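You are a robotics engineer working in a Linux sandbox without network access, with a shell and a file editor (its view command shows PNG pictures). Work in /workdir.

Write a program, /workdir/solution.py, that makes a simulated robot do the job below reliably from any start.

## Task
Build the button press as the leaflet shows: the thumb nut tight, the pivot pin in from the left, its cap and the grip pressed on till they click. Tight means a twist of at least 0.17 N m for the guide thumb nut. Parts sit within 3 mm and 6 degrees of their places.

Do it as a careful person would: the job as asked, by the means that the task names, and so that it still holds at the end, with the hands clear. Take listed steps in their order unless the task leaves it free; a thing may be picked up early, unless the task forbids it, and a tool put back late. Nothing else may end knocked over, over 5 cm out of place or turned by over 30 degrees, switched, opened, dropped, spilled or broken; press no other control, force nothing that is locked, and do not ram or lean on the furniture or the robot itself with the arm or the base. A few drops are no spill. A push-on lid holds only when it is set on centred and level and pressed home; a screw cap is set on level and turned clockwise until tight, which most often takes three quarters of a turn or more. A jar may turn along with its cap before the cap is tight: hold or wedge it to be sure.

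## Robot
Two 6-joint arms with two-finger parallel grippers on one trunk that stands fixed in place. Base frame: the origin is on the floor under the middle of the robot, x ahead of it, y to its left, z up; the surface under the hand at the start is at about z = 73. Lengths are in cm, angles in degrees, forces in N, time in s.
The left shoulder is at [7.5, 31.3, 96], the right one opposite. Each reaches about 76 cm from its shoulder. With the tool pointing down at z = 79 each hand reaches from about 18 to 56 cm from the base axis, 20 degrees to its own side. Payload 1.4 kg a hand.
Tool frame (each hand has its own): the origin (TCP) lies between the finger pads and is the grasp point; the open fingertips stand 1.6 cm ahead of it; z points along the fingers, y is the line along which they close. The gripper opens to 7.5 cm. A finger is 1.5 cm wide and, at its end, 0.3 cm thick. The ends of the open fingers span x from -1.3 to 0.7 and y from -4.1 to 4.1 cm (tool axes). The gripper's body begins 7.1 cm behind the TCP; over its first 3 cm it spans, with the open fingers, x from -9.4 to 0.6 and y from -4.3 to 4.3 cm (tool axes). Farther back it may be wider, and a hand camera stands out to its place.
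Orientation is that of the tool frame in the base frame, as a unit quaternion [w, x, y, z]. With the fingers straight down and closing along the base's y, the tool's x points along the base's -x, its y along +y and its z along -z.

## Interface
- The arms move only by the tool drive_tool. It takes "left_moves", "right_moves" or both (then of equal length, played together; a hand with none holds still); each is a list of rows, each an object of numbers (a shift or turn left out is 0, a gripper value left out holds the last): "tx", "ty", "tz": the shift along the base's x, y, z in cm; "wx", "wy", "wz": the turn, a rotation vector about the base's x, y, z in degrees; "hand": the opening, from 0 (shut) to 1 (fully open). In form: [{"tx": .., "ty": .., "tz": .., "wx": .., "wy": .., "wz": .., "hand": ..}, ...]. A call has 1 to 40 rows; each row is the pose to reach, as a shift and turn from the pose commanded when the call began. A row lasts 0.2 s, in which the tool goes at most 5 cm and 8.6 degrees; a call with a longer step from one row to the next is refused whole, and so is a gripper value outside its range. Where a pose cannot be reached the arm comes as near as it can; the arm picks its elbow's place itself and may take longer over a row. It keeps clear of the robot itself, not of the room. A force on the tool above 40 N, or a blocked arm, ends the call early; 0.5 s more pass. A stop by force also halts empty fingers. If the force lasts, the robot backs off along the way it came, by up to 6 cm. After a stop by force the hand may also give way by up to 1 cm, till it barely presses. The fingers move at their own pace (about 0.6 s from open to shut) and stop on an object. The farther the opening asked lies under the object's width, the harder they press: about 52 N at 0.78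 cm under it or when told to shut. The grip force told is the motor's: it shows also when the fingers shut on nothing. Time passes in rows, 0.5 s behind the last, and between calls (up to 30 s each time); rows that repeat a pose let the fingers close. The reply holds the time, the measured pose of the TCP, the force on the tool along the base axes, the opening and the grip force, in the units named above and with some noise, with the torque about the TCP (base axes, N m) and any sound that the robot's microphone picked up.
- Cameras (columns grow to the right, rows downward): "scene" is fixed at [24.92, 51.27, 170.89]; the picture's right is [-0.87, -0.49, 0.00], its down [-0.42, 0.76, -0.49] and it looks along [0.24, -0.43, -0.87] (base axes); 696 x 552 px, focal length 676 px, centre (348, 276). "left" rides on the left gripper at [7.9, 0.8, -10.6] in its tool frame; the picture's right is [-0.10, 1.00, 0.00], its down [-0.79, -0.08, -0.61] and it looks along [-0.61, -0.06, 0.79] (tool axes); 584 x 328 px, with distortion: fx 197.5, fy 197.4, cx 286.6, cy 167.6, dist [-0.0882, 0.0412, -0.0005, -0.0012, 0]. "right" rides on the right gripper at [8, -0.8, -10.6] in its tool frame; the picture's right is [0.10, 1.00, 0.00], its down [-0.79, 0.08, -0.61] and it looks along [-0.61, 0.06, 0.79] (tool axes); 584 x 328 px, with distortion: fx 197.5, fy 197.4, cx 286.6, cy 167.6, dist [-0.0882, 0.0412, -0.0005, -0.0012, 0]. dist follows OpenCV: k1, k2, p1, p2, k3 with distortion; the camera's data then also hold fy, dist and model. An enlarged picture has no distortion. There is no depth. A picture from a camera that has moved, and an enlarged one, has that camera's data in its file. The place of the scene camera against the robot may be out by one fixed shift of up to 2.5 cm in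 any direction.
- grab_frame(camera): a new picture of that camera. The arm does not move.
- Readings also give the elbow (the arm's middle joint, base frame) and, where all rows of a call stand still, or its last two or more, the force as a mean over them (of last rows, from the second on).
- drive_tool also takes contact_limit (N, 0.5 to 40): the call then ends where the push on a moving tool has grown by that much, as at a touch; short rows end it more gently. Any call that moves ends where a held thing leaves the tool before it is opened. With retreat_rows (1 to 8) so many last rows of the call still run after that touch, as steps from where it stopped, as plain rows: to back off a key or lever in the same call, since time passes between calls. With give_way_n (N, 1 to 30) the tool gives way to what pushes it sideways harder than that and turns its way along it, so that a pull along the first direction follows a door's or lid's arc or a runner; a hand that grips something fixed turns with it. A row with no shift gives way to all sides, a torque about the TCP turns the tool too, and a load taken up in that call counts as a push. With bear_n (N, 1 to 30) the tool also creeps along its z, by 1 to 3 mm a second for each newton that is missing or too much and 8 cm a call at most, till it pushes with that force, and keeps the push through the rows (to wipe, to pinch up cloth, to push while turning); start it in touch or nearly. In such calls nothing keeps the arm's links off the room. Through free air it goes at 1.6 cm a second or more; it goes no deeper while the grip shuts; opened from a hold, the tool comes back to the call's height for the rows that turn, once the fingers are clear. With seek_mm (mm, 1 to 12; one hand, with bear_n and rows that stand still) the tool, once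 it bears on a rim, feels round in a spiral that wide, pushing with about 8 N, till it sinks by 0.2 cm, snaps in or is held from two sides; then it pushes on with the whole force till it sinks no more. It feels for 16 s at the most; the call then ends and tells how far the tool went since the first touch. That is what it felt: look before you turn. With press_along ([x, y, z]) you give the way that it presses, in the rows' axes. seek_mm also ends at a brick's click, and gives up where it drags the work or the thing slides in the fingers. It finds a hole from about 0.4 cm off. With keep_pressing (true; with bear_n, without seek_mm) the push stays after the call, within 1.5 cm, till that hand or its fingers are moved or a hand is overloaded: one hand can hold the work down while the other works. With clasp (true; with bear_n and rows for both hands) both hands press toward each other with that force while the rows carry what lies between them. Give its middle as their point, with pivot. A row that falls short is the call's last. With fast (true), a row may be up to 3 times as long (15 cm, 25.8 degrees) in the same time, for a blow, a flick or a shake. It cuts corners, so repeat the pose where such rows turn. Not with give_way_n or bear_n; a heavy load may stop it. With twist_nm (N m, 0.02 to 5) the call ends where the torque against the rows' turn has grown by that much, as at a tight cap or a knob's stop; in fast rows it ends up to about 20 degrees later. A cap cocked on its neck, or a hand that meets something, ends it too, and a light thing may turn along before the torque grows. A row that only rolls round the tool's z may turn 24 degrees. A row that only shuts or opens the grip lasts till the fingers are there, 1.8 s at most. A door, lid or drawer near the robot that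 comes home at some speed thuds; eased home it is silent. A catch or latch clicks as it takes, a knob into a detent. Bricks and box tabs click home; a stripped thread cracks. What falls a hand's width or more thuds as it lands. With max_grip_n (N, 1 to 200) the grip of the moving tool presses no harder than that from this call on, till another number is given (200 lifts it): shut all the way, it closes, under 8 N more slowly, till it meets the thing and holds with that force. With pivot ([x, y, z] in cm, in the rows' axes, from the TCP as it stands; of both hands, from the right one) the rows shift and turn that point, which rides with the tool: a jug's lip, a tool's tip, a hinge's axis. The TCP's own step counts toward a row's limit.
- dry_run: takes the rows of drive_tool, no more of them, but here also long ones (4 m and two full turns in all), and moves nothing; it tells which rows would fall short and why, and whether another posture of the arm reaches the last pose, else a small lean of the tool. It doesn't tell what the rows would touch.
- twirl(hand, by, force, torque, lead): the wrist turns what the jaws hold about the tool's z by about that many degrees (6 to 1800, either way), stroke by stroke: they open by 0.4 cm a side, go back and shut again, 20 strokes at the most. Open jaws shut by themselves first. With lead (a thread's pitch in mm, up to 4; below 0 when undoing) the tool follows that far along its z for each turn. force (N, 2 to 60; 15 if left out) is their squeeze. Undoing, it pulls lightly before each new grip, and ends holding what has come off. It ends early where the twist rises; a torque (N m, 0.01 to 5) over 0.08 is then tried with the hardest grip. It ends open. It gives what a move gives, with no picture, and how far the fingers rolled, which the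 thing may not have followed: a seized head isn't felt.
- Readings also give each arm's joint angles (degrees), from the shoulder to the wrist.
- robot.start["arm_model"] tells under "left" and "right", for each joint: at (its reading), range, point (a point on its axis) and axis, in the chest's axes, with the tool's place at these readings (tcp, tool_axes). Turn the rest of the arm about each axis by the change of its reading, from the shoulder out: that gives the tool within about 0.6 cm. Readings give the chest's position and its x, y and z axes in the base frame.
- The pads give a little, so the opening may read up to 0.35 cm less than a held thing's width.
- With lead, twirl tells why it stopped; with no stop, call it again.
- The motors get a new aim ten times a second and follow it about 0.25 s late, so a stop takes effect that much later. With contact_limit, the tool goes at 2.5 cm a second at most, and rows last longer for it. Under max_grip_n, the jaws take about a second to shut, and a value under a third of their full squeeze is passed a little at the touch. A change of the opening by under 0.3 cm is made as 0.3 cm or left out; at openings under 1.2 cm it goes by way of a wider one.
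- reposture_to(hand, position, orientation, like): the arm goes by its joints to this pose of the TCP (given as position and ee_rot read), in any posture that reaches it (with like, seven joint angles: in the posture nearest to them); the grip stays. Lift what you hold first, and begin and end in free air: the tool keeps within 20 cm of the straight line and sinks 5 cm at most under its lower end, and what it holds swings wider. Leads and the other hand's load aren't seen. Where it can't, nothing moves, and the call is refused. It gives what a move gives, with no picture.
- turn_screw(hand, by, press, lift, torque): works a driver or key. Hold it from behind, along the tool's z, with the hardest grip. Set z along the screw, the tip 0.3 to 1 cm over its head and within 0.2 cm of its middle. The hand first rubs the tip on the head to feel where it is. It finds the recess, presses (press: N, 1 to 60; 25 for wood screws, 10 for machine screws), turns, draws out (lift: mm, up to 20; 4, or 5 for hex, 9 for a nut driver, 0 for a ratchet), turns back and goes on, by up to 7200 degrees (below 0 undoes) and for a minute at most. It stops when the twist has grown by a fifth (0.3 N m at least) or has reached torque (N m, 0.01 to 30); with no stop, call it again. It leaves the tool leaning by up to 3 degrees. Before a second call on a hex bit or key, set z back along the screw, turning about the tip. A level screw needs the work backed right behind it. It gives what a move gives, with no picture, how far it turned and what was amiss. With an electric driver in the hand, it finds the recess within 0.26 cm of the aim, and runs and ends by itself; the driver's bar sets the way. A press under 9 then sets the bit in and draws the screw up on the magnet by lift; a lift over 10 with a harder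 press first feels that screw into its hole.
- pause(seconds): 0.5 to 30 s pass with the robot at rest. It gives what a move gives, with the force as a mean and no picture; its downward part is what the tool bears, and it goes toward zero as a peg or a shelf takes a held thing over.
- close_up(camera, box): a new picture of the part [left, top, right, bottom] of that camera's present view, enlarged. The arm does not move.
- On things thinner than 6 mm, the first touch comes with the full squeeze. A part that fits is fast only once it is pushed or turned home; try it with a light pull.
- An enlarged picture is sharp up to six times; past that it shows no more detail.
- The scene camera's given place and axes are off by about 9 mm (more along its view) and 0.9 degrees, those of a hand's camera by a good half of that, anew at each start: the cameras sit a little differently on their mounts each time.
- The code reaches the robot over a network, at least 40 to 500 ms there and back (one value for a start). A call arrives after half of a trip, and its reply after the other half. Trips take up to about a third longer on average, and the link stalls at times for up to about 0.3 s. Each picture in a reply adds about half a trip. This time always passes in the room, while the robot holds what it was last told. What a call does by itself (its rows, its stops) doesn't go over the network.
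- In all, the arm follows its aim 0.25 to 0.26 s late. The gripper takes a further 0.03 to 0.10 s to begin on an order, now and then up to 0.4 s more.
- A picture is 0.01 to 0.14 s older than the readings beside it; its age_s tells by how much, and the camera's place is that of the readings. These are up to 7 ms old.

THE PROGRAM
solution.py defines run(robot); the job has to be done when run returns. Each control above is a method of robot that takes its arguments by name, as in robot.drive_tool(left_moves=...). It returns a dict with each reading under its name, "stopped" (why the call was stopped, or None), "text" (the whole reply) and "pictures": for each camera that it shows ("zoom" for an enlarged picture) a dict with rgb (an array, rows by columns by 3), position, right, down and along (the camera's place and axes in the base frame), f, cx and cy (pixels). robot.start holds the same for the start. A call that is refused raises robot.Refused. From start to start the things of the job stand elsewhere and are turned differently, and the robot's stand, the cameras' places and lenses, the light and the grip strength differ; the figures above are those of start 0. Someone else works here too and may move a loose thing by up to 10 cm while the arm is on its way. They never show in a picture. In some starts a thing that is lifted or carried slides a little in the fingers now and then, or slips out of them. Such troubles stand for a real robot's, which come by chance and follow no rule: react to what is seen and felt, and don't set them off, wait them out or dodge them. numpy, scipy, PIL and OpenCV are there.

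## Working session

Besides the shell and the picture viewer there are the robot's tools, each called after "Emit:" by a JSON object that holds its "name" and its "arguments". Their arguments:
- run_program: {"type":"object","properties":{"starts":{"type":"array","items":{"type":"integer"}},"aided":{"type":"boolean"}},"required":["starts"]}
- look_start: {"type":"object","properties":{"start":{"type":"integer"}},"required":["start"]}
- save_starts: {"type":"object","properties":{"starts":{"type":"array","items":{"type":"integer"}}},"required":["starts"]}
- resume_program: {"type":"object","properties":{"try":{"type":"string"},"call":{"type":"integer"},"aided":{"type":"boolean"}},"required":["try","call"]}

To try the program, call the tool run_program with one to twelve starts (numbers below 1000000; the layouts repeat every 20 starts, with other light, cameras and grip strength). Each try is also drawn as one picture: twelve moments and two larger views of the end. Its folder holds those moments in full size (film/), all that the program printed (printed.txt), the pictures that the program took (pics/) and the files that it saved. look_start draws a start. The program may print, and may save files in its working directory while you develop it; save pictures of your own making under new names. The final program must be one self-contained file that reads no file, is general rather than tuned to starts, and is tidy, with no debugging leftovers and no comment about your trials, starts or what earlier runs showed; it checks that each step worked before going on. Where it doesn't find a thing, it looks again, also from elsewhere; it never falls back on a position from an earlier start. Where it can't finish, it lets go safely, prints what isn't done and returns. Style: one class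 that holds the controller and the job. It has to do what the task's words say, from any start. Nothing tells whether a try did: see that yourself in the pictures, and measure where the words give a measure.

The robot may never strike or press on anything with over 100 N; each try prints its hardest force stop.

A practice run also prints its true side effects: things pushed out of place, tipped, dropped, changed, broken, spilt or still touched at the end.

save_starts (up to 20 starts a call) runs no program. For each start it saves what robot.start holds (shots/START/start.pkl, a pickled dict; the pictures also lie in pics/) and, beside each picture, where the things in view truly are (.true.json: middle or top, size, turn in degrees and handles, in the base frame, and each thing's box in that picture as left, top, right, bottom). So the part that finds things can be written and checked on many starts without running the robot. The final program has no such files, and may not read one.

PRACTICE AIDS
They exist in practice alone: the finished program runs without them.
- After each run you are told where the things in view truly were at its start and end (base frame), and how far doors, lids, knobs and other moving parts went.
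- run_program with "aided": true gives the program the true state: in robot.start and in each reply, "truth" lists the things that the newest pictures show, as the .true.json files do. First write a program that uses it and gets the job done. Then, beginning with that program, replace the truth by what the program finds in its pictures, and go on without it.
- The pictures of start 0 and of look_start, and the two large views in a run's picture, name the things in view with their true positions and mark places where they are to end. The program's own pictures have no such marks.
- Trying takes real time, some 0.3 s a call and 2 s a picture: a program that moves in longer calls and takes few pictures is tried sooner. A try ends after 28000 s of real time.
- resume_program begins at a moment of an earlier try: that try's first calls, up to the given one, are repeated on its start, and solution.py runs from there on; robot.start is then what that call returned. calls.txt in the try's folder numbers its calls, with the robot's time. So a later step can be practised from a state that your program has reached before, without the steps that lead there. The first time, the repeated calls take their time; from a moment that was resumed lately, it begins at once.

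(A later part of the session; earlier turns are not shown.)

```bash
cd /workdir; wc -l src/*; cat src/d_core.py
```

```text
   252 src/a_space.py
   326 src/b_vision.py
   315 src/c_things.py
   629 src/d_core.py
   285 src/e_find.py
   527 src/f_parts.py
   148 src/g_haul.py
   312 src/h_job.py
  2794 total
# ---------------------------------------------------------------- the controller and the job

# What the pictures teach, in blocks of six numbers: each arm's joint offsets, backlash, passing play,
# camera mount and the place of its load, then the places of the scene camera, the frame and the part in focus.
BLOCKS = {name: slice(6 * i, 6 * i + 6) for i, name in enumerate(
    [f'{hand} {kind}' for hand in SIDE for kind in ('joints', 'backlash', 'play', 'mount', 'load')] + ['scene', 'frame', 'focus'])}
PLAY = .13
LOOSE = trust_of(1.5, 1.5, 1.5, 4, 4, 4)


class PressBuilder:
    def __init__(self, robot):
        self.robot = robot
        self.state = np.zeros(6 * len(BLOCKS))
        arm = [1, 1, 1, 2.5, 2.5, 3] + [.1] * 6 + [PLAY] * 6 + [.4, .4, .4, .5, .5, .5] + [0] * 6
        self.spread = np.diag(np.array(arm * 2 + [1.5, 1.5, 2, 1, 1, 1] + [5, 5, .2, .1, .1, 10] + [0] * 6) ** 2)
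        self.read, self.gap, self.grip, self.heard = {}, {}, {}, ''
        self.flank = {hand: np.zeros(6) for hand in SIDE}
        self.note(robot.start)
        self.aim = {hand: forward(hand, q) for hand, q in self.read.items()}
        self.lag = {hand: np.array([[-.45, -.9, -.6, -.5, -.55, -.3], [.45, .7, .5, .6, .55, .3]]) for hand in SIDE}
        self.lens = robot.start['pictures']
        self.mounts = {hand: inverse(self.aim[hand]) @ self.told_camera(self.lens[hand]) for hand in SIDE}
        self.white = {name: np.median(lens['rgb'], (0, 1)) for name, lens in self.lens.items()}
        self.frame_anchor, self.front = None, 0.
        self.loose, self.last_seen = {}, {}
        self.seated, self.tried, self.fast, self.faint = {}, set(), set(), set()
        self.held, self.focus = {}, None
        self.fixtures, self.unsure, self.refuted = [], [], []
        self.failed = {hand: [] for hand in SIDE}
        self.random = np.random.default_rng(0)

    # ------------------------------------------------------------ readings and estimates

    def note(self, reply):
        """Takes in the readings of a reply."""
        self.heard += ''.join(line for line in reply.get('text', '').splitlines() if line.startswith('heard'))
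        for hand in SIDE:
            if hand + '_position' in reply:
                R = Rotation.from_quat(np.roll(reply[hand + '_ee_rot'], -1)).as_matrix()
                self.note_pose(hand, pose(R, reply[hand + '_position']))
                self.gap[hand], self.grip[hand] = reply[hand + '_finger_gap'], reply[hand + '_gripper_force']
        return reply

    def note_pose(self, hand, T):
        q = joints_for(hand, T)[0]
        kept = np.exp(-np.maximum(np.abs(q - self.read.get(hand, q)) - .08, 0) / 3)
        play = BLOCKS[hand + ' play']
        self.state[play] *= kept
        self.spread[play] *= kept[:, None]
        self.spread[:, play] *= kept
        self.spread[play, play] += np.diag(PLAY ** 2 * (1 - kept ** 2))
        self.read[hand] = q

    @staticmethod
    def told_camera(picture):
        axes = np.array([picture['right'], picture['down'], picture['along']]).T
        return pose(Rotation.from_matrix(axes).as_matrix(), picture['position'])

    def note_flanks(self, hand):
        """Works out on which side of its backlash each joint's torque holds it."""
        q = self.read[hand]
        lead = joints_for(hand, self.aim[hand])[0] - q - self.lag[hand].mean(0)
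        torque = STIFFNESS * np.radians(lead + give(hand, q, (-3.8, 0, -10), 7.5 * Z)) + [0, 5, 4, 0, 0, 0]
        self.flank[hand] = np.tanh(torque / .25)

    def offsets(self, hand):
        return self.state[BLOCKS[hand + ' joints']]

    def joints(self, hand, state=None):
        """The true joint angles."""
        state = self.state if state is None else state
        offsets, backlash, play = (state[..., BLOCKS[f'{hand} {kind}']] for kind in ('joints', 'backlash', 'play'))
        return self.read[hand] + offsets + play - (.2 + backlash) * self.flank[hand]

    def lead(self, hand):
        """By how much each joint's aim leads it."""
        return joints_for(hand, self.aim[hand])[0] + self.offsets(hand) - self.joints(hand)

    def tool(self, hand):
        return forward(hand, self.joints(hand))

    def mount(self, hand, state=None):
        return nudge(self.mounts[hand], (self.state if state is None else state)[..., BLOCKS[hand + ' mount']])

    def camera(self, name, state=None):
        state = self.state if state is None else state
        if name == 'scene':
            return nudge(self.told_camera(self.lens[name]), state[..., BLOCKS[name]])
        return forward(name, self.joints(name, state)) @ self.mount(name, state)

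    def frame(self, state=None):
        return nudge(self.frame_anchor, (self.state if state is None else state)[..., BLOCKS['frame']])

    def level(self):
        """The table's height."""
        return TABLE if self.frame_anchor is None else self.frame()[2, 3]

    def unsettle_frame(self, cm, degrees, guess=None):
        """Allows for the frame having slid or turned on the table."""
        block = BLOCKS['frame']
        if guess is not None:
            slid = between(self.frame(), guess)
            self.frame_anchor = self.frame() @ pose(turn(2, slid[5]), [slid[0], slid[1], 0])
            self.state[block] = 0
        self.spread[block, block] += np.diag([cm, cm, 0, 0, 0, degrees]) ** 2

    def work(self, state=None):
        """The frame's pose, shifted as far as the part in focus is off its seat."""
        state = self.state if state is None else state
        seat = PARTS[self.focus].seat if self.focus else np.eye(4)
        return nudge(self.frame(state) @ seat, state[..., BLOCKS['focus']]) @ inverse(seat)

    def focus_on(self, name):
        """Has the pictures correct the place of that seated part from now on, or of none."""
        self.focus, block = name, BLOCKS['focus']
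        self.state[block] = self.spread[block] = self.spread[:, block] = 0
        if name:
            self.state[block] = between(PARTS[name].seat, self.seated[name])
            self.unsettle_focus(1)

    def unsettle_focus(self, share):
        if self.focus:
            self.spread[BLOCKS['focus'], BLOCKS['focus']] += np.diag(np.multiply(DRIFT[self.focus], share) ** 2)

    def learn(self, predict, seen, information, floor):
        """Kalman update from a pose seen by a camera; a pose that is too surprising is refused."""
        noise = np.linalg.inv(information + .01 * LOOSE) + floor
        state, steps = self.state.copy(), .01 * np.r_[np.zeros((1, len(self.state))), np.eye(len(self.state))]
        for _ in range(3):
            errors = between(seen, predict(state + steps))
            J = (errors[1:] - errors[0]).T / .01
            surprise = J @ (state - self.state) - errors[0]
            weight = np.linalg.inv(J @ self.spread @ J.T + noise)
            gain = self.spread @ J.T @ weight
            state = self.state + gain @ surprise
        if surprise @ weight @ surprise > 45:
            return False
        rest = np.eye(len(state)) - gain @ J
        self.state, self.spread = state, rest @ self.spread @ rest.T + gain @ noise @ gain.T
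        return True

    def learn_part(self, view, match, place):
        """Kalman update from the match of a small part; place tells its pose for a state."""
        measured = inverse(view['camera']) @ match.pose
        sight = inverse(measured)[:3, 3]
        floor = np.diag([.02, .02, .02, .3, .3, .3]) ** 2
        floor[:3, :3] += np.outer(sight, sight) * .013 ** 2
        floor[3:, 3:] += np.eye(3) - np.outer(unit(sight), unit(sight))
        return self.learn(lambda state: inverse(self.camera(view['name'], state)) @ place(state), measured, match.information, floor)

    def load(self, hand, state=None):
        """The pose of the part in a hand."""
        state = self.state if state is None else state
        return nudge(self.camera(hand, state) @ self.held[hand][1], state[..., BLOCKS[hand + ' load']])

    def in_hand(self, hand):
        """The held part's pose in tool axes."""
        return inverse(self.tool(hand)) @ self.load(hand)

    def slip(self, hand, cm, degrees):
        """Covariance of a slip of the held part between the fingers."""
        pinch, lever = np.array(PARTS[self.held[hand][0]].hold) + .7 * Z, np.eye(6)
        lever[:3, 3:] = np.radians(np.cross(pinch, np.eye(3))).T
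        J = lever @ np.kron(np.eye(2), self.in_hand(hand)[:3, :3].T) * [cm, .25 * cm, cm, .35 * degrees, degrees, .35 * degrees]
        return J @ J.T

    def unsettle_load(self, hand, cm, degrees):
        block = BLOCKS[hand + ' load']
        self.spread[block, block] += self.slip(hand, cm, degrees)

    def note_load(self, hand, name, T):
        """Starts the estimate of a part that the fingers have closed on at T."""
        block, P = BLOCKS[hand + ' load'], inverse(self.tool(hand)) @ T
        self.held[hand] = name, inverse(self.mount(hand)) @ shift(-apply(P, PARTS[name].hold + .55 * Z) * Y) @ P
        self.state[block] = self.spread[block] = self.spread[:, block] = 0
        self.unsettle_load(hand, .2, 1.5)

    def place_of(self, name):
        """Where a part is now."""
        for hand, (held, _) in self.held.items():
            if held == name:
                return self.load(hand)
        return self.frame() @ self.seated[name] if name in self.seated else self.loose[name]

    # ------------------------------------------------------------ pictures

    def look(self, name, point=None, radius=0.):
        """A view of that camera, enlarged so that it shows about radius cm around the point."""
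        lens = self.lens[name]
        size = np.array(lens['rgb'].shape[1::-1])
        middle = half = size / 2
        if point is not None:
            seen = apply(inverse(self.camera(name)), point)
            seen[2] = max(seen[2], 3.)
            ray = seen[:2] / seen[2]
            k1, k2 = lens.get('dist', (0, 0))[:2]
            squared = min(ray @ ray, 2.)
            half = size / 2 * np.clip(2 * lens['f'] * radius / seen[2] / size[1], 1 / 6, 1)
            middle = [lens['cx'], lens['cy']] + lens['f'] * ray * (1 + k1 * squared + k2 * squared ** 2)
            middle = np.clip(middle, half, size - half)
        box = [int(round(edge)) for edge in np.r_[middle - half, middle + half]]
        picture = self.note(self.robot.close_up(camera=name, box=box))['pictures']['zoom']
        if name in SIDE:
            self.note_pose(name, self.told_camera(picture) @ inverse(self.mounts[name]))
        view = dict(make_view(picture, self.camera(name)), name=name)
        if point is None:
            table = WORK_AREA[in_view(view, WORK_AREA)]
            if len(table) > 100:
                self.white[name] = np.median(view['rgb'][tuple(project(view, table).astype(int).T[::-1])], 0)
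        return dict(view, white=self.white[name])

    def cover(self, camera, without=()):
        """What may hide things from a camera."""
        hands = [] if 'arms' in without else SIDE
        shapes = [moved(self.tool(hand), finger_shape(self.gap[hand])) for hand in hands]
        shapes += [shadow_of(self.arm_boxes(hand)[1:]) for hand in hands if hand != camera]
        known = [*self.seated, *self.loose, *(name for name, _ in self.held.values())]
        shapes += [moved(self.place_of(name), PARTS[name].shape) for name in known if name not in without]
        if 'frame' not in without and self.frame_anchor is not None:
            shapes.append(moved(self.frame(), FRAME_SHAPE))
        return join(*shapes)

    def covered(self, view, *without):
        return dict(view, camera=self.camera(view['name']), cover=self.cover(view['name'], without))

    def see_frame(self, view, reach=0.):
        """Corrects the estimates from the frame's edges in a view; reach is how far off they may be.

        Only a wide view, searched 2 cm or more, is believed when it says that the frame has moved."""
        name, T, view = view['name'], self.frame(), self.covered(view, 'frame')
        matches = [fit(FRAME_SHAPE, T, view, LOOSE, (7, 4, 2, 1)),
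                   search(FRAME_SHAPE, [T], view, 1.2, trust_of(.5, .5, .5, .7, .7, .7), (0, 3, 14), cell=3, tries=2)]
        if reach or max(match.score for match in matches) < .4:
            eye = view['camera']
            rolled = [eye @ pose(turn(2, a)) @ inverse(eye) @ T for a in (0, -2.5, 2.5, -5, 5)]
            matches.append(search(FRAME_SHAPE, rolled, view, max(reach, 1.2), LOOSE, (0, 3, 14), cell=3, tries=5))
        match = max(matches, key=lambda match: match.score - .006 * np.linalg.norm(between(T, match.pose)[3:]))
        if match.score < .36 or match.count < 60:
            return False
        measured = inverse(view['camera']) @ match.pose
        for _ in range(2):
            if self.learn(lambda state: inverse(self.camera(name, state)) @ self.frame(state), measured,
                          match.information, np.diag([.01, .01, .01, .03, .03, .03]) ** 2):
                return True
            if match.score < .45 or reach < 2:
                break
            self.unsettle_frame(.7, 3)
        return False

    def look_at_frame(self, hand, point, radius, reach=0.):
        """Sees the frame around a point with a hand's camera, in a wider view if need be."""
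        return self.see_frame(self.look(hand, point, radius), reach) or self.see_frame(self.look(hand, point, 20), 2.)

    def see_focus(self, camera, point, radius, reach=.5):
        """Corrects the place of the part in focus; tells whether it is there, or None if the camera can't see its place."""
        name = self.focus
        part, view = PARTS[name], self.covered(self.look(camera, point, radius), name)
        guesses = self.work() @ part.seat @ pose(turn(2, [0, -1.5, 1.5, -3, 3] if name == 'lever' else [0]))
        if len(outline(part.shape, guesses[0], view)) < 40:
            return None
        match = search(part.shape, guesses, view, reach, trust_of(*DRIFT[name]), part.hold, tries=4 + len(guesses))
        seen = match.score > .36 and match.count > 25 and self.learn_part(view, match, lambda state: self.work(state) @ part.seat)
        self.seated[name] = nudge(part.seat, self.state[BLOCKS['focus']])
        return seen

    def see_fingers(self, hand):
        """Corrects the hand camera's mount from a view of the fingers."""
        view = self.look(hand, apply(self.tool(hand), (0, 0, -.5)), 3.6)
        guesses = [shift(view['camera'][:3, 2] * depth) @ self.tool(hand) for depth in (0, -.6, .6)]
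        match = search(finger_edges(self.gap[hand]), guesses, view, 1.2, trust_of(.5, .5, .5, .6, .6, .6), (0, 0, 0), cell=4)
        return match.score > .6 and self.learn(lambda state: inverse(self.mount(hand, state)), inverse(view['camera']) @ match.pose,
                                                match.information, np.diag([.03, .02, .03, .15, .15, .15]) ** 2)
< truncated lines 284-377 >
...s((b - a) * SWEEP).sum() / 3.5))
            for first in range(1, len(qs), 12):
                part = qs[first:first + 12]
                gain = margin ** 2 / 120 * np.abs(part[:, None] - ends).max(2) - .25
                free = np.all([self.room(hand, part, gap, world, True)[1] > np.minimum(margin, (at_ends + gain).min(1))
                               for world, at_ends in worlds], 0) & (inland(part) > min(0, inland(ends).min()) - 1)
                if not free.all():
                    return qs[max(first + free.argmin() - 2, 0)]
            return b

        def straightened(way):
            for last in range(len(way) - 1, 0, -1):
                if last == 1 or advance(way[0], way[last]) is way[last]:
                    return way[:1] + straightened(way[last:])
            return way

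        if advance(start, goal) is goal:
            return [start, goal]
        trees = [[start]], [[goal]]
        for attempt in range(700):
            margin, width = max(3 - attempt / 200, 1.2), min(12 + attempt / 4, 45)
            via = start + self.random.random() * (goal - start) + width * (self.random.normal(size=6) - [0, .5, 0, 0, 0, 0])
            via, ways = np.clip(via, np.maximum(LOWEST + 5, [-100, -90, 36, -90, -90, -120]), np.minimum(HIGHEST - 5, [100] + [180] * 5)), []
            for tree in trees[::(-1) ** attempt]:
                way = min(tree, key=lambda way: np.sum(((way[-1] - via) * SWEEP) ** 2))
                reached = advance(way[-1], via)
                if reached is not via and np.abs(reached - way[-1]).max() < 2:
                    break
                tree.append(way + [reached])
                ways.append(tree[-1])
                via = reached
            if len(ways) == 2 and ways[0][-1] is ways[1][-1]:
                out, back = ways[::(-1) ** attempt]
                way = straightened(out + back[-2::-1])
                way = [q for a, b in zip(way, way[1:]) for q in np.linspace(a, b, 4)[:3]] + [goal]
                return straightened(straightened(way[::-1])[::-1])
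        raise Trouble(f'no free way for the {hand} hand')

    # ------------------------------------------------------------ motion

    def drive(self, aims, gaps=None, **options):
        """Plays aims (for each hand, poses as the motors read them) and gaps as rows; tells whether all were played."""
        count = len(next(iter(aims.values())))
        paths, sources = {hand: [] for hand in aims}, []
        for i in range(count):
            steps = {hand: (paths[hand][-1] if i else self.aim[hand], aims[hand][i]) for hand in aims}
            sizes = np.array([np.linalg.norm(between(*step).reshape(2, 3), axis=1) for step in steps.values()])
            sources += [i] * (1 + int((sizes / [4.8, 8.3]).max()))
            for hand, step in steps.items():
                paths[hand] += list(blend(*step, sources.count(i)))
        for first in range(0, len(sources), 40):
            moves, chunk = {}, slice(first, first + 40)
            for hand, path in paths.items():
                rows, origin = np.array(path[chunk]), self.aim[hand]
                values = np.c_[rows[:, :3, 3] - origin[:3, 3], rotvec(rows[:, :3, :3] @ origin[:3, :3].T)]
                if gaps and hand in gaps:
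                    values = np.c_[values, np.clip(np.broadcast_to(gaps[hand], count)[sources[chunk]] / FULL_GAP, 0, 1)]
                moves[hand + '_moves'] = [dict(zip(('tx', 'ty', 'tz', 'wx', 'wy', 'wz', 'hand'), row)) for row in values.tolist()]
            try:
                reply = self.note(self.robot.drive_tool(**moves, **options))
            except self.robot.Refused as refusal:
                raise Trouble(f'a move was refused: {refusal}') from refusal
            short = 'out of reach' in reply['text']
            for hand, path in paths.items():
                self.aim[hand] = forward(hand, self.read[hand]) if reply['stopped'] or short else path[chunk][-1]
                if short:
                    self.aim_here(hand, reply)
                self.note_flanks(hand)
            if reply['stopped'] or short:
                return False
        return True

    def aim_here(self, hand, reply):
        """Makes the pose that a reply tells of the commanded one."""
        try:
            self.note(self.robot.reposture_to(hand=hand, position=reply[hand + '_position'], orientation=reply[hand + '_ee_rot'],
                                              like=reply[hand + '_joint angles']))
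        except self.robot.Refused:
            self.aim[hand] = forward(hand, self.read[hand] + self.lag[hand].mean(0))

    def aims_for(self, hand, qs):
        """Joint aims that lead the joints through qs by as much as their friction holds them back."""
        at = self.joints(hand) - self.offsets(hand)
        aim = at + self.lag[hand].mean(0)
        aims, ways = [], np.zeros(6)
        for q in qs - self.offsets(hand):
            going = np.abs(q - at) > .06
            ways = np.where(going, np.sign(q - at), ways)
            at = np.where(going, q, at)
            aim = np.where(going, at + np.where(ways > 0, self.lag[hand][1], self.lag[hand][0]), aim)
            aims.append(np.clip(aim, LOWEST, HIGHEST))
        return np.array(aims), ways

    def follow(self, hand, qs, gap=None, free=True, **options):
        """Goes through joint angles, a row each; in free air it learns how far the joints lag."""
        before = self.joints(hand)
        aims, ways = self.aims_for(hand, qs)
        done = self.drive({hand: forward(hand, aims)}, None if gap is None else {hand: gap}, **options)
        if done and free:
            lag, lead = self.lag[hand], self.lead(hand)
            for j in np.flatnonzero(ways):
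                edge = int(ways[j] > 0)
                stuck = abs(self.joints(hand)[j] - before[j]) < .12 and len(qs) < 3
                change = np.clip(lead[j] - lag[edge, j], -.6, .6)
                lag[:, j] += change * np.where(np.arange(2) == edge, .5, 0 if stuck else .2)
                lag[1 - edge, j] = lag[edge, j] - ways[j] * np.clip(lag[1, j] - lag[0, j], .3, 3)
            np.clip(lag, -2.5, 2.5, lag)
        return done

    def paced(self, hand, corners, speed, boxes=()):
        """Rows along a way through joint angles, starting and ending gently, and slower near the boxes."""
        dense = np.vstack([np.linspace(a, b, 30) for a, b in zip(corners, corners[1:])])
        T = forward(hand, dense)
        steps = between(T[:-1], T[1:]).reshape(-1, 2, 3)
        speed = speed * np.clip(self.room(hand, dense[1:], self.gap[hand], boxes, True)[1] / 5, .45, 1)
        length = np.r_[0, np.cumsum((np.linalg.norm(steps, axis=2) / [4.4, 7.6]).max(1) / speed + 1e-9)]
        count = int(np.ceil(length[-1] + 1.2))
        pace = np.minimum(np.minimum(np.arange(count) + 1, count - np.arange(count)) * .4, 1)
        marks = np.cumsum(pace) / pace.sum() * length[-1]
        return np.array([np.interp(marks, length, column) for column in dense.T]).T

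    def travel(self, hand, goal, gap=None, without=()):
        """Goes to a posture around all obstacles, and sets the fingers' gap on the way."""
        boxes = self.obstacles(hand, without)
        for _ in range(3):
            out = self.way_out(hand, self.joints(hand), self.gap[hand], boxes)
            into = self.way_out(hand, goal, self.gap[hand] if gap is None else gap, boxes)[::-1]
            corners = self.route(hand, out[-1], into[0], max(self.gap[hand], gap or 0), boxes)
            first = self.paced(hand, out, .4) if len(out) > 1 else out[:0]
            rest = np.vstack([self.paced(hand, corners, 1., boxes)] + ([self.paced(hand, into, .3)] if len(into) > 1 else []))
            if gap is None or not len(first):
                done = self.follow(hand, np.r_[first, rest], gap)
            else:
                done = self.follow(hand, first) and self.follow(hand, rest, gap)
            if done:
                return
            self.check_load(hand)
        raise Trouble(f'the {hand} hand was stopped on its way')

    def check_load(self, hand):
        if hand in self.held:
            name = self.held[hand][0]
            if self.gap[hand] < max(width_of(name, inverse(self.in_hand(hand))) - .7, .2):
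                self.forget(name)
                raise Lost(f'the {name} slipped out of the {hand} hand')

    def slide(self, hand, T, step=.8, gap=None, free=True, **options):
        """Moves the tool straight to a pose."""
        here = self.tool(hand)
        size = np.linalg.norm(between(here, T).reshape(2, 3), axis=1) / [step, 4 * step]
        return self.follow(hand, joints_for(hand, blend(here, T, 1 + int(size.max())))[0], gap, free, **options)

    def correct(self, hand, T, point, axis=None, within=.06, force=None):
        """One small step that takes a point of the tool to where the pose T has it; False if it is there already.

        Joints stick below a fifth of a degree, so only those with more to do are moved."""
        weight = np.diag([1 / within] * 3 + [1 / .9] * 3)
        if axis is not None:
            weight[:3, :3] -= .6 * np.outer(axis, axis) / within
        q, here = self.joints(hand), self.tool(hand)
        error = weight @ np.r_[apply(T, point) - apply(here, point), rotvec(T[:3, :3] @ here[:3, :3].T)]
        J, choices = weight @ jacobian(hand, q, point), []
        for pattern in range(1, 64):
            used = (pattern >> np.arange(6)) & 1 > 0
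            step = np.zeros(6)
            step[used] = np.linalg.lstsq(J[:, used], error, rcond=1e-3)[0]
            if np.abs(step[used]).min() > .17:
                choices.append((np.sum((error - J @ step) ** 2) + .13 ** 2 * np.sum(J[:, used] ** 2), step))
        if not choices or np.linalg.norm(error.reshape(2, 3), axis=1).max() < 1:
            return False
        q = q + min(choices, key=lambda choice: choice[0])[1]
        if force is None:
            self.follow(hand, q[None])
        else:
            self.push(hand, forward(hand, q), point, [force])
        return True

    def settle(self, hand, T, point=(0, 0, 0), axis=None, within=.06, tries=4):
        """Corrects the tool till a point of it is where the pose T has it; along axis it may be further off."""
        for _ in range(tries):
            if not self.correct(hand, T, point, axis, within):
                break

    def push(self, hand, T, point, forces, torque=(0, 0, 0), **options):
        """Aims at the tool poses T while a point of the tool pushes with the forces, a row each."""
        return self.drive({hand: self.pushing(hand, T, point, forces, torque)}, **options)

    def pushing(self, hand, T, point, forces, torque=(0, 0, 0)):
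        qs = np.broadcast_to(joints_for(hand, T)[0], (len(forces), 6))
        leads = [give(hand, q, point, *load) for q, *load in zip(qs, forces, np.broadcast_to(torque, (len(qs), 3)))]
        return forward(hand, np.clip(self.aims_for(hand, qs)[0] + leads, LOWEST, HIGHEST))

    def trace(self, hand, T, P, keys):
        """Moves the pose P, which rides with the tool, by keys of: rows, shift and turn from T, and force, in the axes of T."""
        keys = np.array([np.r_[0, between(T, self.tool(hand) @ P), 0, 0, 0], *keys], float)
        marks = np.cumsum(keys[:, 0])
        rows = np.array([np.interp(np.arange(1, marks[-1] + 1), marks, column) for column in keys.T[1:]]).T
        self.push(hand, nudge(T, rows[:, :6]) @ inverse(P), P[:3, 3], rows[:, 6:] @ T[:3, :3].T)

    def set_gap(self, hand, gap, **options):
        self.drive({hand: self.aim[hand][None]}, {hand: gap}, **options)

    def gripping(self, hand):
        return self.gap[hand] > .5 and self.grip[hand] > 5

    def park(self, hand):
        """Folds an arm away to its side."""
        folded = np.array([75. * SIDE[hand], -53, 133, 20, 0, 0])
        if np.abs(self.joints(hand) - folded).max() > 8:
            self.travel(hand, folded)

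    def park_both(self):
        """Folds both arms away, as far as they get."""
        for hand in [*SIDE] * 2:
            with suppress(Trouble):
                self.park(hand)

    # ------------------------------------------------------------ viewpoints

    def viewpoints(self, hand, point, distances, count=400, without=()):
        """Postures in free air from which the hand's camera looks at a point."""
        draw = self.random.uniform
        R = tool_axes(heading(point - arm_base(hand)) + draw(-70, 70, count), draw(-5, 75, count), draw(-90, 90, count))
        eye = (pose(R) @ self.mount(hand))[:, :3]
        sight = unit(eye[..., 2] - .25 * eye[..., 1])
        q, spare = self.reach(hand, pose(R, point - sight * draw(*distances, (count, 1)) - eye[..., 3]))
        q = q[spare > 5]
        return q[self.room(hand, q, self.gap[hand], self.obstacles(hand, without) + self.unknown(), True)[1] > 3]

    def calibrate(self, hand, count=5):
        """Learns an arm's errors from views of its fingers and of the frame."""
        centre = apply(self.frame(), (0, 4, 13))
        choices = self.viewpoints(hand, centre, (23, 32), 900)
        choices = choices[forward(hand, choices)[:, 2, 3] > TABLE + 19]
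        taken, good, mounted = [], 0, False
        while good < count:
            if len(taken) > 2 * count or not len(choices):
                raise Trouble(f'the {hand} camera does not see the frame')
            near = np.abs(choices - self.joints(hand)).max(1)
            novel = np.min([np.linalg.norm((choices - q) * [2, 1, 1, 1, 1.3, .8], axis=1) for q in taken], 0) if taken else 0
            taken.append(choices[np.argmax(novel - .5 * near)])
            self.travel(hand, taken[-1], 5.)
            mounted = mounted or self.see_fingers(hand)
            good += self.see_frame(self.look(hand, centre, 13), 4. if good < 2 else 0.)

    def watch(self, hand, point, marks, anew):
        """Puts the free hand where its camera sees a point and some marks near it across this hand's line of sight."""
        helper = OTHER[hand]
        solids, line = self.cover(helper, [self.held[hand][0], self.focus])['solids'], point - self.camera(hand)[:3, 3]
        last = point - self.camera(helper)[:3, 3]

        def worth(q):
            eye = (forward(helper, q) @ self.mount(helper))[:3, 3]
            seen = 1 - hidden(marks, eye, solids).mean() - .5 * (anew and angle(point - eye, last) < 25)
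            return 3 * seen + np.sin(np.radians(angle(point - eye, line))) - np.linalg.norm(point - eye) / 30

        here = apply(inverse(self.camera(helper)), point)
        if np.abs(here[:2] / here[2] + [0, .3]).max() < .4 and here[2] > 0 and worth(self.joints(helper)) > 2.9:
            return
        choices = self.viewpoints(helper, point, (16, 27), 700)
        choices = choices[self.room(helper, choices, self.gap[helper], self.arm_boxes(hand), True)[1] > 4][:60]
        for q in sorted(choices, key=lambda q: np.abs(q - self.joints(helper)).max() / 300 - worth(q))[:1]:
            self.travel(helper, q, 6.)
```

```bash
cd /workdir; cat src/h_job.py
```

```text
    # ------------------------------------------------------------ the steps of the leaflet

    def leave(self, hand, seat):
        """Makes sure that the held part is at its seat, leaves it there and draws the hand back."""
        name = self.held[hand][0]
        self.sight(hand, seat, self.off_seat(hand, seat)[2])
        if np.hypot(*self.off_seat(hand, seat)[:2]) > .5:
            raise Trouble(f'the {name} is beside its place')
        self.let_go(hand)
        self.seated[name] = inverse(self.frame()) @ self.work() @ PARTS[name].seat
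        self.slide(hand, self.tool(hand) @ shift(0, 0, -2.5), .6)

    def insert(self, name):
        """Puts a part into its hole or over its stud."""
        hand, seat = self.fetch(name)
        self.approach(hand, seat, PARTS[name].depth)
        self.enter(hand, seat, PARTS[name].depth)
        if not self.lower(hand, seat, RELEASE.get(name, 0.), 4, twist=4 * (name == 'guide')):
            raise Trouble(f'the {name} sticks')
        self.leave(hand, seat)

    def put_spring(self, name):
        hand, seat = self.fetch(name)
        self.approach(hand, seat, 0)
        for _ in range(4):
            self.align(hand, seat, .35, .07)
            self.stroke(hand, seat, [(rows, 0, 0, -.1, 0, 0, 0, 0, 0, -.7) for rows in (3, 2)])
            if np.hypot(*self.off_seat(hand, seat)[:2]) < .2:
                break
            self.slide(hand, self.over_seat(hand, seat, .5), .4, free=False)
        self.lower(hand, seat, 0, 1, 1.5)
        self.leave(hand, seat)

    def put_ram(self, name):
        """The ram passes through the spring, wherever that stands, and takes it along to the bush's bore."""
        hand, seat = self.fetch(name)
        self.focus_on('spring')
        self.approach(hand, seat, PARTS[name].depth)
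        self.align(hand, seat, 9.5, .07)
        self.stroke(hand, seat, [(4, 0, 0, 7.8, 0, 0, 0, 0, 0, 0)])
        if not self.sight(hand, seat, 7.8) or np.hypot(*self.off_seat(hand, seat)[:2]) > .45:
            raise Trouble('the ram is not in the spring')
        self.focus_on(None)
        self.align(hand, seat, 7.2, .07)
        self.stroke(hand, seat, [(5, 0, 0, 5.5, 0, 0, 0, 0, 0, -1.5)])
        if not self.lower(hand, seat, .3, 4, 2):
            raise Trouble('the ram sticks')
        self.seated['spring'] = PARTS['spring'].seat
        self.leave(hand, seat)

    def put_lever(self, name):
        """The lever dips into the fork with one edge first, and is laid down with its hole in line with the fork's."""
        hand, seat = self.fetch(name)
        self.approach(hand, seat, PARTS[name].depth)

        def dip(side, keys):
            return self.stroke(hand, seat, [(rows, side * x, 0, z, 0, side * lean, 0, side * push, 0, -press)
                                            for rows, x, z, lean, push, press in keys])

        for side in (1, -1) * 3:
            self.align(hand, seat, 2.9, .08)
            level = 2.15 - max(dip(side, [(3, -.25, 2.9, 12, 0, 0), (4, -.25, 2.15, 12, 0, 1), (1, -.25, 2.15, 12, 0, 1)])[2] - 2.25, 0)
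            off = dip(side, [(2, -.25, level, 12, 0, 1.5), (4, 0, level - .1, 12, 1.2, 1.5), (5, 0, level - .4, 0, .6, 1), (2, 0, level - .5, 0, 0, 1)])
            if off[2] < 2.1 and abs(off[0]) < .4 and self.lower(hand, seat, .6, 2, 1.):
                self.align(hand, seat, .25, .06)
                self.stroke(hand, seat, [(rows, 0, 0, -.1, 0, 0, 0, 0, 0, 0) for rows in (3, 2)])
                return self.leave(hand, seat)
            self.slide(hand, self.over_seat(hand, seat, 3.2), .4, free=False)
        raise Trouble('the lever does not go into the fork')

    def put_cap(self, name):
        """The left hand backs the pin while the right one puts the cap on its end."""
        hand, seat = self.fetch(name)
        self.approach(hand, seat, PARTS[name].depth)
        self.align(hand, seat, 1.6, .1)
        across = self.frame()[:3, 0]
        self.brace('left', 'pin', across, 32)
        self.enter(hand, seat, PARTS[name].depth)
        self.lower(hand, seat, .1)
        self.press(hand, -across, 'left', across, lambda force: force - 2, (12, 20, 27))
        self.leave(hand, seat)
        self.unhand('left')

    def put_grip(self, name):
        """The rod gives way to the lightest touch, so the grip can't feel its way: it is aimed anew till it slides on."""
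        hand, seat = self.fetch(name)
        mouth = PARTS[name].depth
        self.focus_on('lever')
        self.approach(hand, seat, mouth)
        for attempt in range(12):
            self.align(hand, seat, mouth + .35, .05)
            aim = self.random.normal(size=2) * .07 * (attempt > 1)
            height = self.stroke(hand, seat, [(rows, *aim, mouth - 1, 0, 0, 0, 0, 0, 0) for rows in (6, 2)])[2]
            if height < mouth - .45 and self.sight(hand, seat, height) and np.hypot(*self.off_seat(hand, seat)[:2]) < .5:
                self.lower(hand, seat, 0)
                return self.leave(hand, seat)
            self.slide(hand, shift(self.work()[:3, :3] @ seat[:3, 2] * (mouth + .6 - height)) @ self.tool(hand), .4, free=False)
            if attempt % 3 == 2:
                self.watch_seat(hand, seat, mouth, True)
        raise Trouble('the grip does not go on the rod')

    def unhand(self, hand):
        self.follow(hand, self.joints(hand)[None], free=False)
        self.set_gap(hand, self.gap[hand] + 1.4)
        self.slide(hand, self.tool(hand) @ shift(0, 0, -2.5), .6)

    def snap_cap(self):
        """Squeezes the pin's head and the cap in one hand. They barely fit, so one finger first leans on the head."""
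        grasps = pose(tool_axes(*np.meshgrid([90, -90], np.arange(-60, 76, 5.))), PIVOT + .2 * X).reshape(-1, 4, 4) @ shift(-PINCH)
        hand, grasp = self.best_of({hand: self.grasp_worth(hand, grasps, FULL_GAP, ['pin', 'cap', 'arm']) for hand in SIDE}, grasps)
        side = -np.sign(grasp[0, 1])
        finger = shift(0, side * FULL_GAP / 2, FINGERTIP[2])
        start = grasp @ nudge(finger, np.array([0, .3 * side, -2.4, 10 * side, 0, 0])) @ inverse(finger)
        self.go_over(hand, start, FULL_GAP, 1.5)
        self.slide(hand, self.frame() @ start, .5)
        self.see_frame(self.look(hand, apply(self.frame(), PIVOT), 7))
        self.settle(hand, self.frame() @ start, finger[:3, 3], within=.12)
        keys = [(4, .3, 1, 10, 0, 0), (3, -.2, 1, 10, 3, 0), (2, -.2, 1, 10, 3, 0), (5, -.2, .8, 0, 2.5, 0), (4, -.15, 0, 0, 1, 1.5)]
        self.trace(hand, self.frame() @ grasp @ finger, finger, [(rows, 0, side * out, -back, side * lean, 0, 0, 0, -side * push, ahead)
                                                                 for rows, out, back, lean, push, ahead in keys])
        if between(self.frame() @ grasp, self.tool(hand))[2] > -.8:
            self.follow(hand, self.joints(hand)[None], free=False)
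            self.set_gap(hand, 0, max_grip_n=200)
            self.note(self.robot.pause(seconds=.5))
            self.set_gap(hand, FULL_GAP)
        self.slide(hand, self.tool(hand) @ shift(0, 0, -3), .5, free=False)
        return self.snapped()

    def snap_grip(self):
        """One hand pushes the grip along the rod while the other holds the base down, lest the frame tip."""
        back = -self.place_of('grip')[:3, 2]
        knob = self.seated['grip'] @ grasp_table(KNOB).reshape(-1, 4, 4)
        ends = []
        for hand in SIDE:
            pushes = self.grasp_worth(hand, knob, KNOB.width + 1.2, ['grip', 'arm'], back, 48)
            holds = self.grasp_worth(OTHER[hand], BASE_HOLDS @ shift(0, 0, -.5), 0, ['arm'], -Z, 42)
            for i in np.argsort(-pushes)[:12]:
                boxes = self.arm_boxes(hand, self.reach(hand, self.frame() @ knob[i])[0])
                apart = self.room(OTHER[hand], self.reach(OTHER[hand], self.frame() @ BASE_HOLDS)[0], 0, boxes)[1] > 2.5
                ends.append((pushes[i] + (holds * apart).max(), hand, knob[i], BASE_HOLDS[(holds * apart).argmax()]))
        _, hand, grasp, hold = max(ends, key=lambda end: end[0])
        helper = OTHER[hand]
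        self.park(hand)
        self.go_over(helper, hold, 0, 2)
        self.slide(helper, self.frame() @ hold @ shift(0, 0, -.2), .5)
        self.push(helper, self.frame() @ hold, FINGERTIP, np.outer([1, 3, 3], -Z))
        self.go_over(hand, grasp, KNOB.width + 1.4, 2.5, False)
        self.close_on(hand, grasp, KNOB.width)
        self.press(hand, back, helper, -Z, lambda force: 1.3 * force - 7, (22, 27, 31, 35, 39, 43))
        self.unhand(hand)
        self.slide(helper, shift(0, 0, 2.5) @ self.tool(helper), .6)
        return self.snapped()

    def nut_strokes(self):
        """The hand, and its grasps on the nut from the start of a stroke to its end."""
        T, plans = self.frame() @ PARTS['nut'].seat @ shift(0, 0, .25), []
        for hand in SIDE:
            cost = self.costs(hand, 'nut', T, GRASPS['nut'], True)
            for count in range(4, 12):
                worst = np.max([np.roll(cost, -k, 1) for k in range(count + 1)], 0) + np.abs(TILTS)[:, None] / 90 - count / 6
                tilt, spin = np.unravel_index(worst.argmin(), worst.shape)
                plans.append((worst.min(), hand, TILTS[tilt], spin * 10 - 180 + np.arange(2 * count, -1, -1) * 5.))
        cost, hand, tilt, spins = min(plans, key=lambda plan: plan[0])
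        if not np.isfinite(cost):
            raise Trouble('there is no room to turn the nut')
        return hand, inverse(self.frame()) @ T @ grasp_poses(PARTS['nut'], np.full(len(spins), tilt), spins)

    def tighten_nut(self):
        """Turns the nut down stroke by stroke till it twice stands a twist well over the one asked for."""
        hand, grasps = self.nut_strokes()
        wide = PARTS['nut'].width + .8
        self.go_over(hand, grasps[-1], wide + .4, 2.5)
        self.slide(hand, self.frame() @ grasps[-1], .6)
        stops = 0
        for stroke in range(int(3600 / (5 * len(grasps)))):
            qs = self.reach(hand, self.frame() @ grasps)[0]
            back = forward(hand, self.aims_for(hand, np.r_[self.joints(hand)[None], qs[::-2], qs[:1]])[0])
            self.drive({hand: back}, {hand: np.r_[[wide] * (len(back) - 1), 0]}, max_grip_n=50 if stops else 25)
            if abs(self.gap[hand] - PARTS['nut'].width) > .45:
                break
            done = self.follow(hand, qs[1:], free=False, twist_nm=FIRM_TWIST if stops else .15)
            early = np.linalg.norm(between(self.frame() @ grasps[-1], self.tool(hand))[3:]) > 2.5 * len(grasps) - 5
            stops = 0 if done else stops + (early or not stops)
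            if stops > 2:
                break
            if stroke % 8 == 7:
                self.see_frame(self.look(hand, apply(self.frame(), STUD), 9))
        self.unhand(hand)
        return stops > 2

    def see_seated(self, name):
        """Looks at a part that was left at its seat and tells whether it sits well; one that is gone is forgotten."""
        part, marks = PARTS[name], apply(self.place_of(name), core_of(name))
        point = apply(self.place_of(name), np.array(part.hold) * [0, 0, 1])
        marks = marks[distance(marks, boxes_at(self.frame(), FRAME_BOXES)) > .1]
        self.focus_on(name)
        sightings = 0
        for _ in range(4):
            hand = self.view_from_near(point, marks, [*self.seated])
            if not self.look_at_frame(hand, point, 15 if name == 'grip' else 9, 1.):
                self.check_frame()
                point = apply(self.place_of(name), np.array(part.hold) * [0, 0, 1])
            elif self.see_focus(hand, point, 3.5 + .2 * size_of(name), 1.2):
                sightings += 1
                off = between(part.seat, self.seated[name])
                well = off[2] < SEATED_BELOW.get(name, .3) and np.hypot(*off[:2]) < SEATED_WITHIN.get(name, .25)
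                if well or sightings > 1:
                    break
        self.focus_on(None)
        if not sightings:
            self.forget(name)
            raise Lost(f'the {name} is not at its place')
        return well

    def to_do(self):
        return [name for name in STEPS if name not in self.fast]

    def do_step(self):
        """Puts the next part on, checks it and makes it fast."""
        name = self.to_do()[0]
        passed = dict(ram='spring', pin='lever').get(name)
        if passed and name not in self.seated and name in self.tried and not self.see_seated(passed):
            self.fast.discard(passed)
            return
        self.tried.add(name)
        if name not in self.seated or not self.see_seated(name):
            self.heard = ''
            dict(spring=self.put_spring, ram=self.put_ram, lever=self.put_lever, cap=self.put_cap,
                 grip=self.put_grip).get(name, self.insert)(name)
            if not self.see_seated(name):
                raise Trouble(f'the {name} does not sit well')
        fasten = dict(nut=self.tighten_nut, cap=self.snap_cap, grip=self.snap_grip).get(name)
        if fasten and not (name != 'nut' and self.snapped()) and not fasten():
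            raise Trouble(f'the {name} is not fast')
        self.fast.add(name)
        self.failed = {hand: [] for hand in SIDE}

    def recover(self, trouble):
        print('Trying again, as', trouble)
        for hand in SIDE:
            self.failed[hand].append(self.tool(hand))
        self.free_hands()

    def free_hands(self):
        self.focus_on(None)
        for hand in SIDE:
            if hand in self.held:
                self.withdraw(hand)
                self.set_down(hand)
            elif self.gripping(hand):
                self.unhand(hand)

    def withdraw(self, hand):
        """Draws the held part out of its seat, if it is in it."""
        part = PARTS[self.held[hand][0]]
        seat = self.frame() @ part.seat
        off = apply(inverse(seat), self.load(hand)[:3, 3])
        if np.hypot(*off[:2]) < 2.8 and -1 < off[2] < part.depth + .7:
            self.slide(hand, shift(seat[:3, 2] * (part.depth + 1 - off[2])) @ self.tool(hand), .4, free=False)
            self.check_load(hand)

    def get_ready(self):
        """Finds the frame and what stands around, learns the arms' errors and finds the parts."""
        self.fixtures = [box_of((TABLE_FRONT, 120), (-40, 25), (TABLE, TABLE + 24))]
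        self.park_both()
        self.persist(self.find_frame, remedy=self.park_both)
        self.see_surroundings()
        for hand in SIDE:
            self.persist(self.calibrate, hand, remedy=self.check_frame)
            self.park_both()
        self.see_surroundings()
        self.persist(self.survey)
        self.see_surroundings()

    def persist(self, task, *arguments, remedy=None):
        """Does a task, and after trouble frees the hands, looks around and tries again."""
        trouble = None
        for _ in range(6):
            try:
                if trouble:
                    self.recover(trouble)
                    (remedy or self.survey)()
                return task(*arguments)
            except Trouble as new:
                trouble = new
        raise trouble

    def build(self):
        try:
            if not self.loose:
                self.get_ready()
            stance = stance_of(self.frame()) + 99 * (not self.seated)
            for _ in range(2 * len(STEPS)):
                if not self.to_do():
                    break
                self.persist(self.survey)
                if np.linalg.norm(stance_gap(stance, stance_of(self.frame())) * STANCE_CM) > 5 and 'lever' not in self.seated:
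                    with suppress(Trouble):
                        self.bring_home()
                    stance = stance_of(self.frame())
                self.persist(self.do_step)
        except Trouble as trouble:
            print('Stopped, as', trouble)
            with suppress(Trouble):
                self.free_hands()
        print('Not done: ' + ', '.join(self.to_do()) if self.to_do() else 'The press is built.')
        self.park_both()


def run(robot):
    PressBuilder(robot).build()
```

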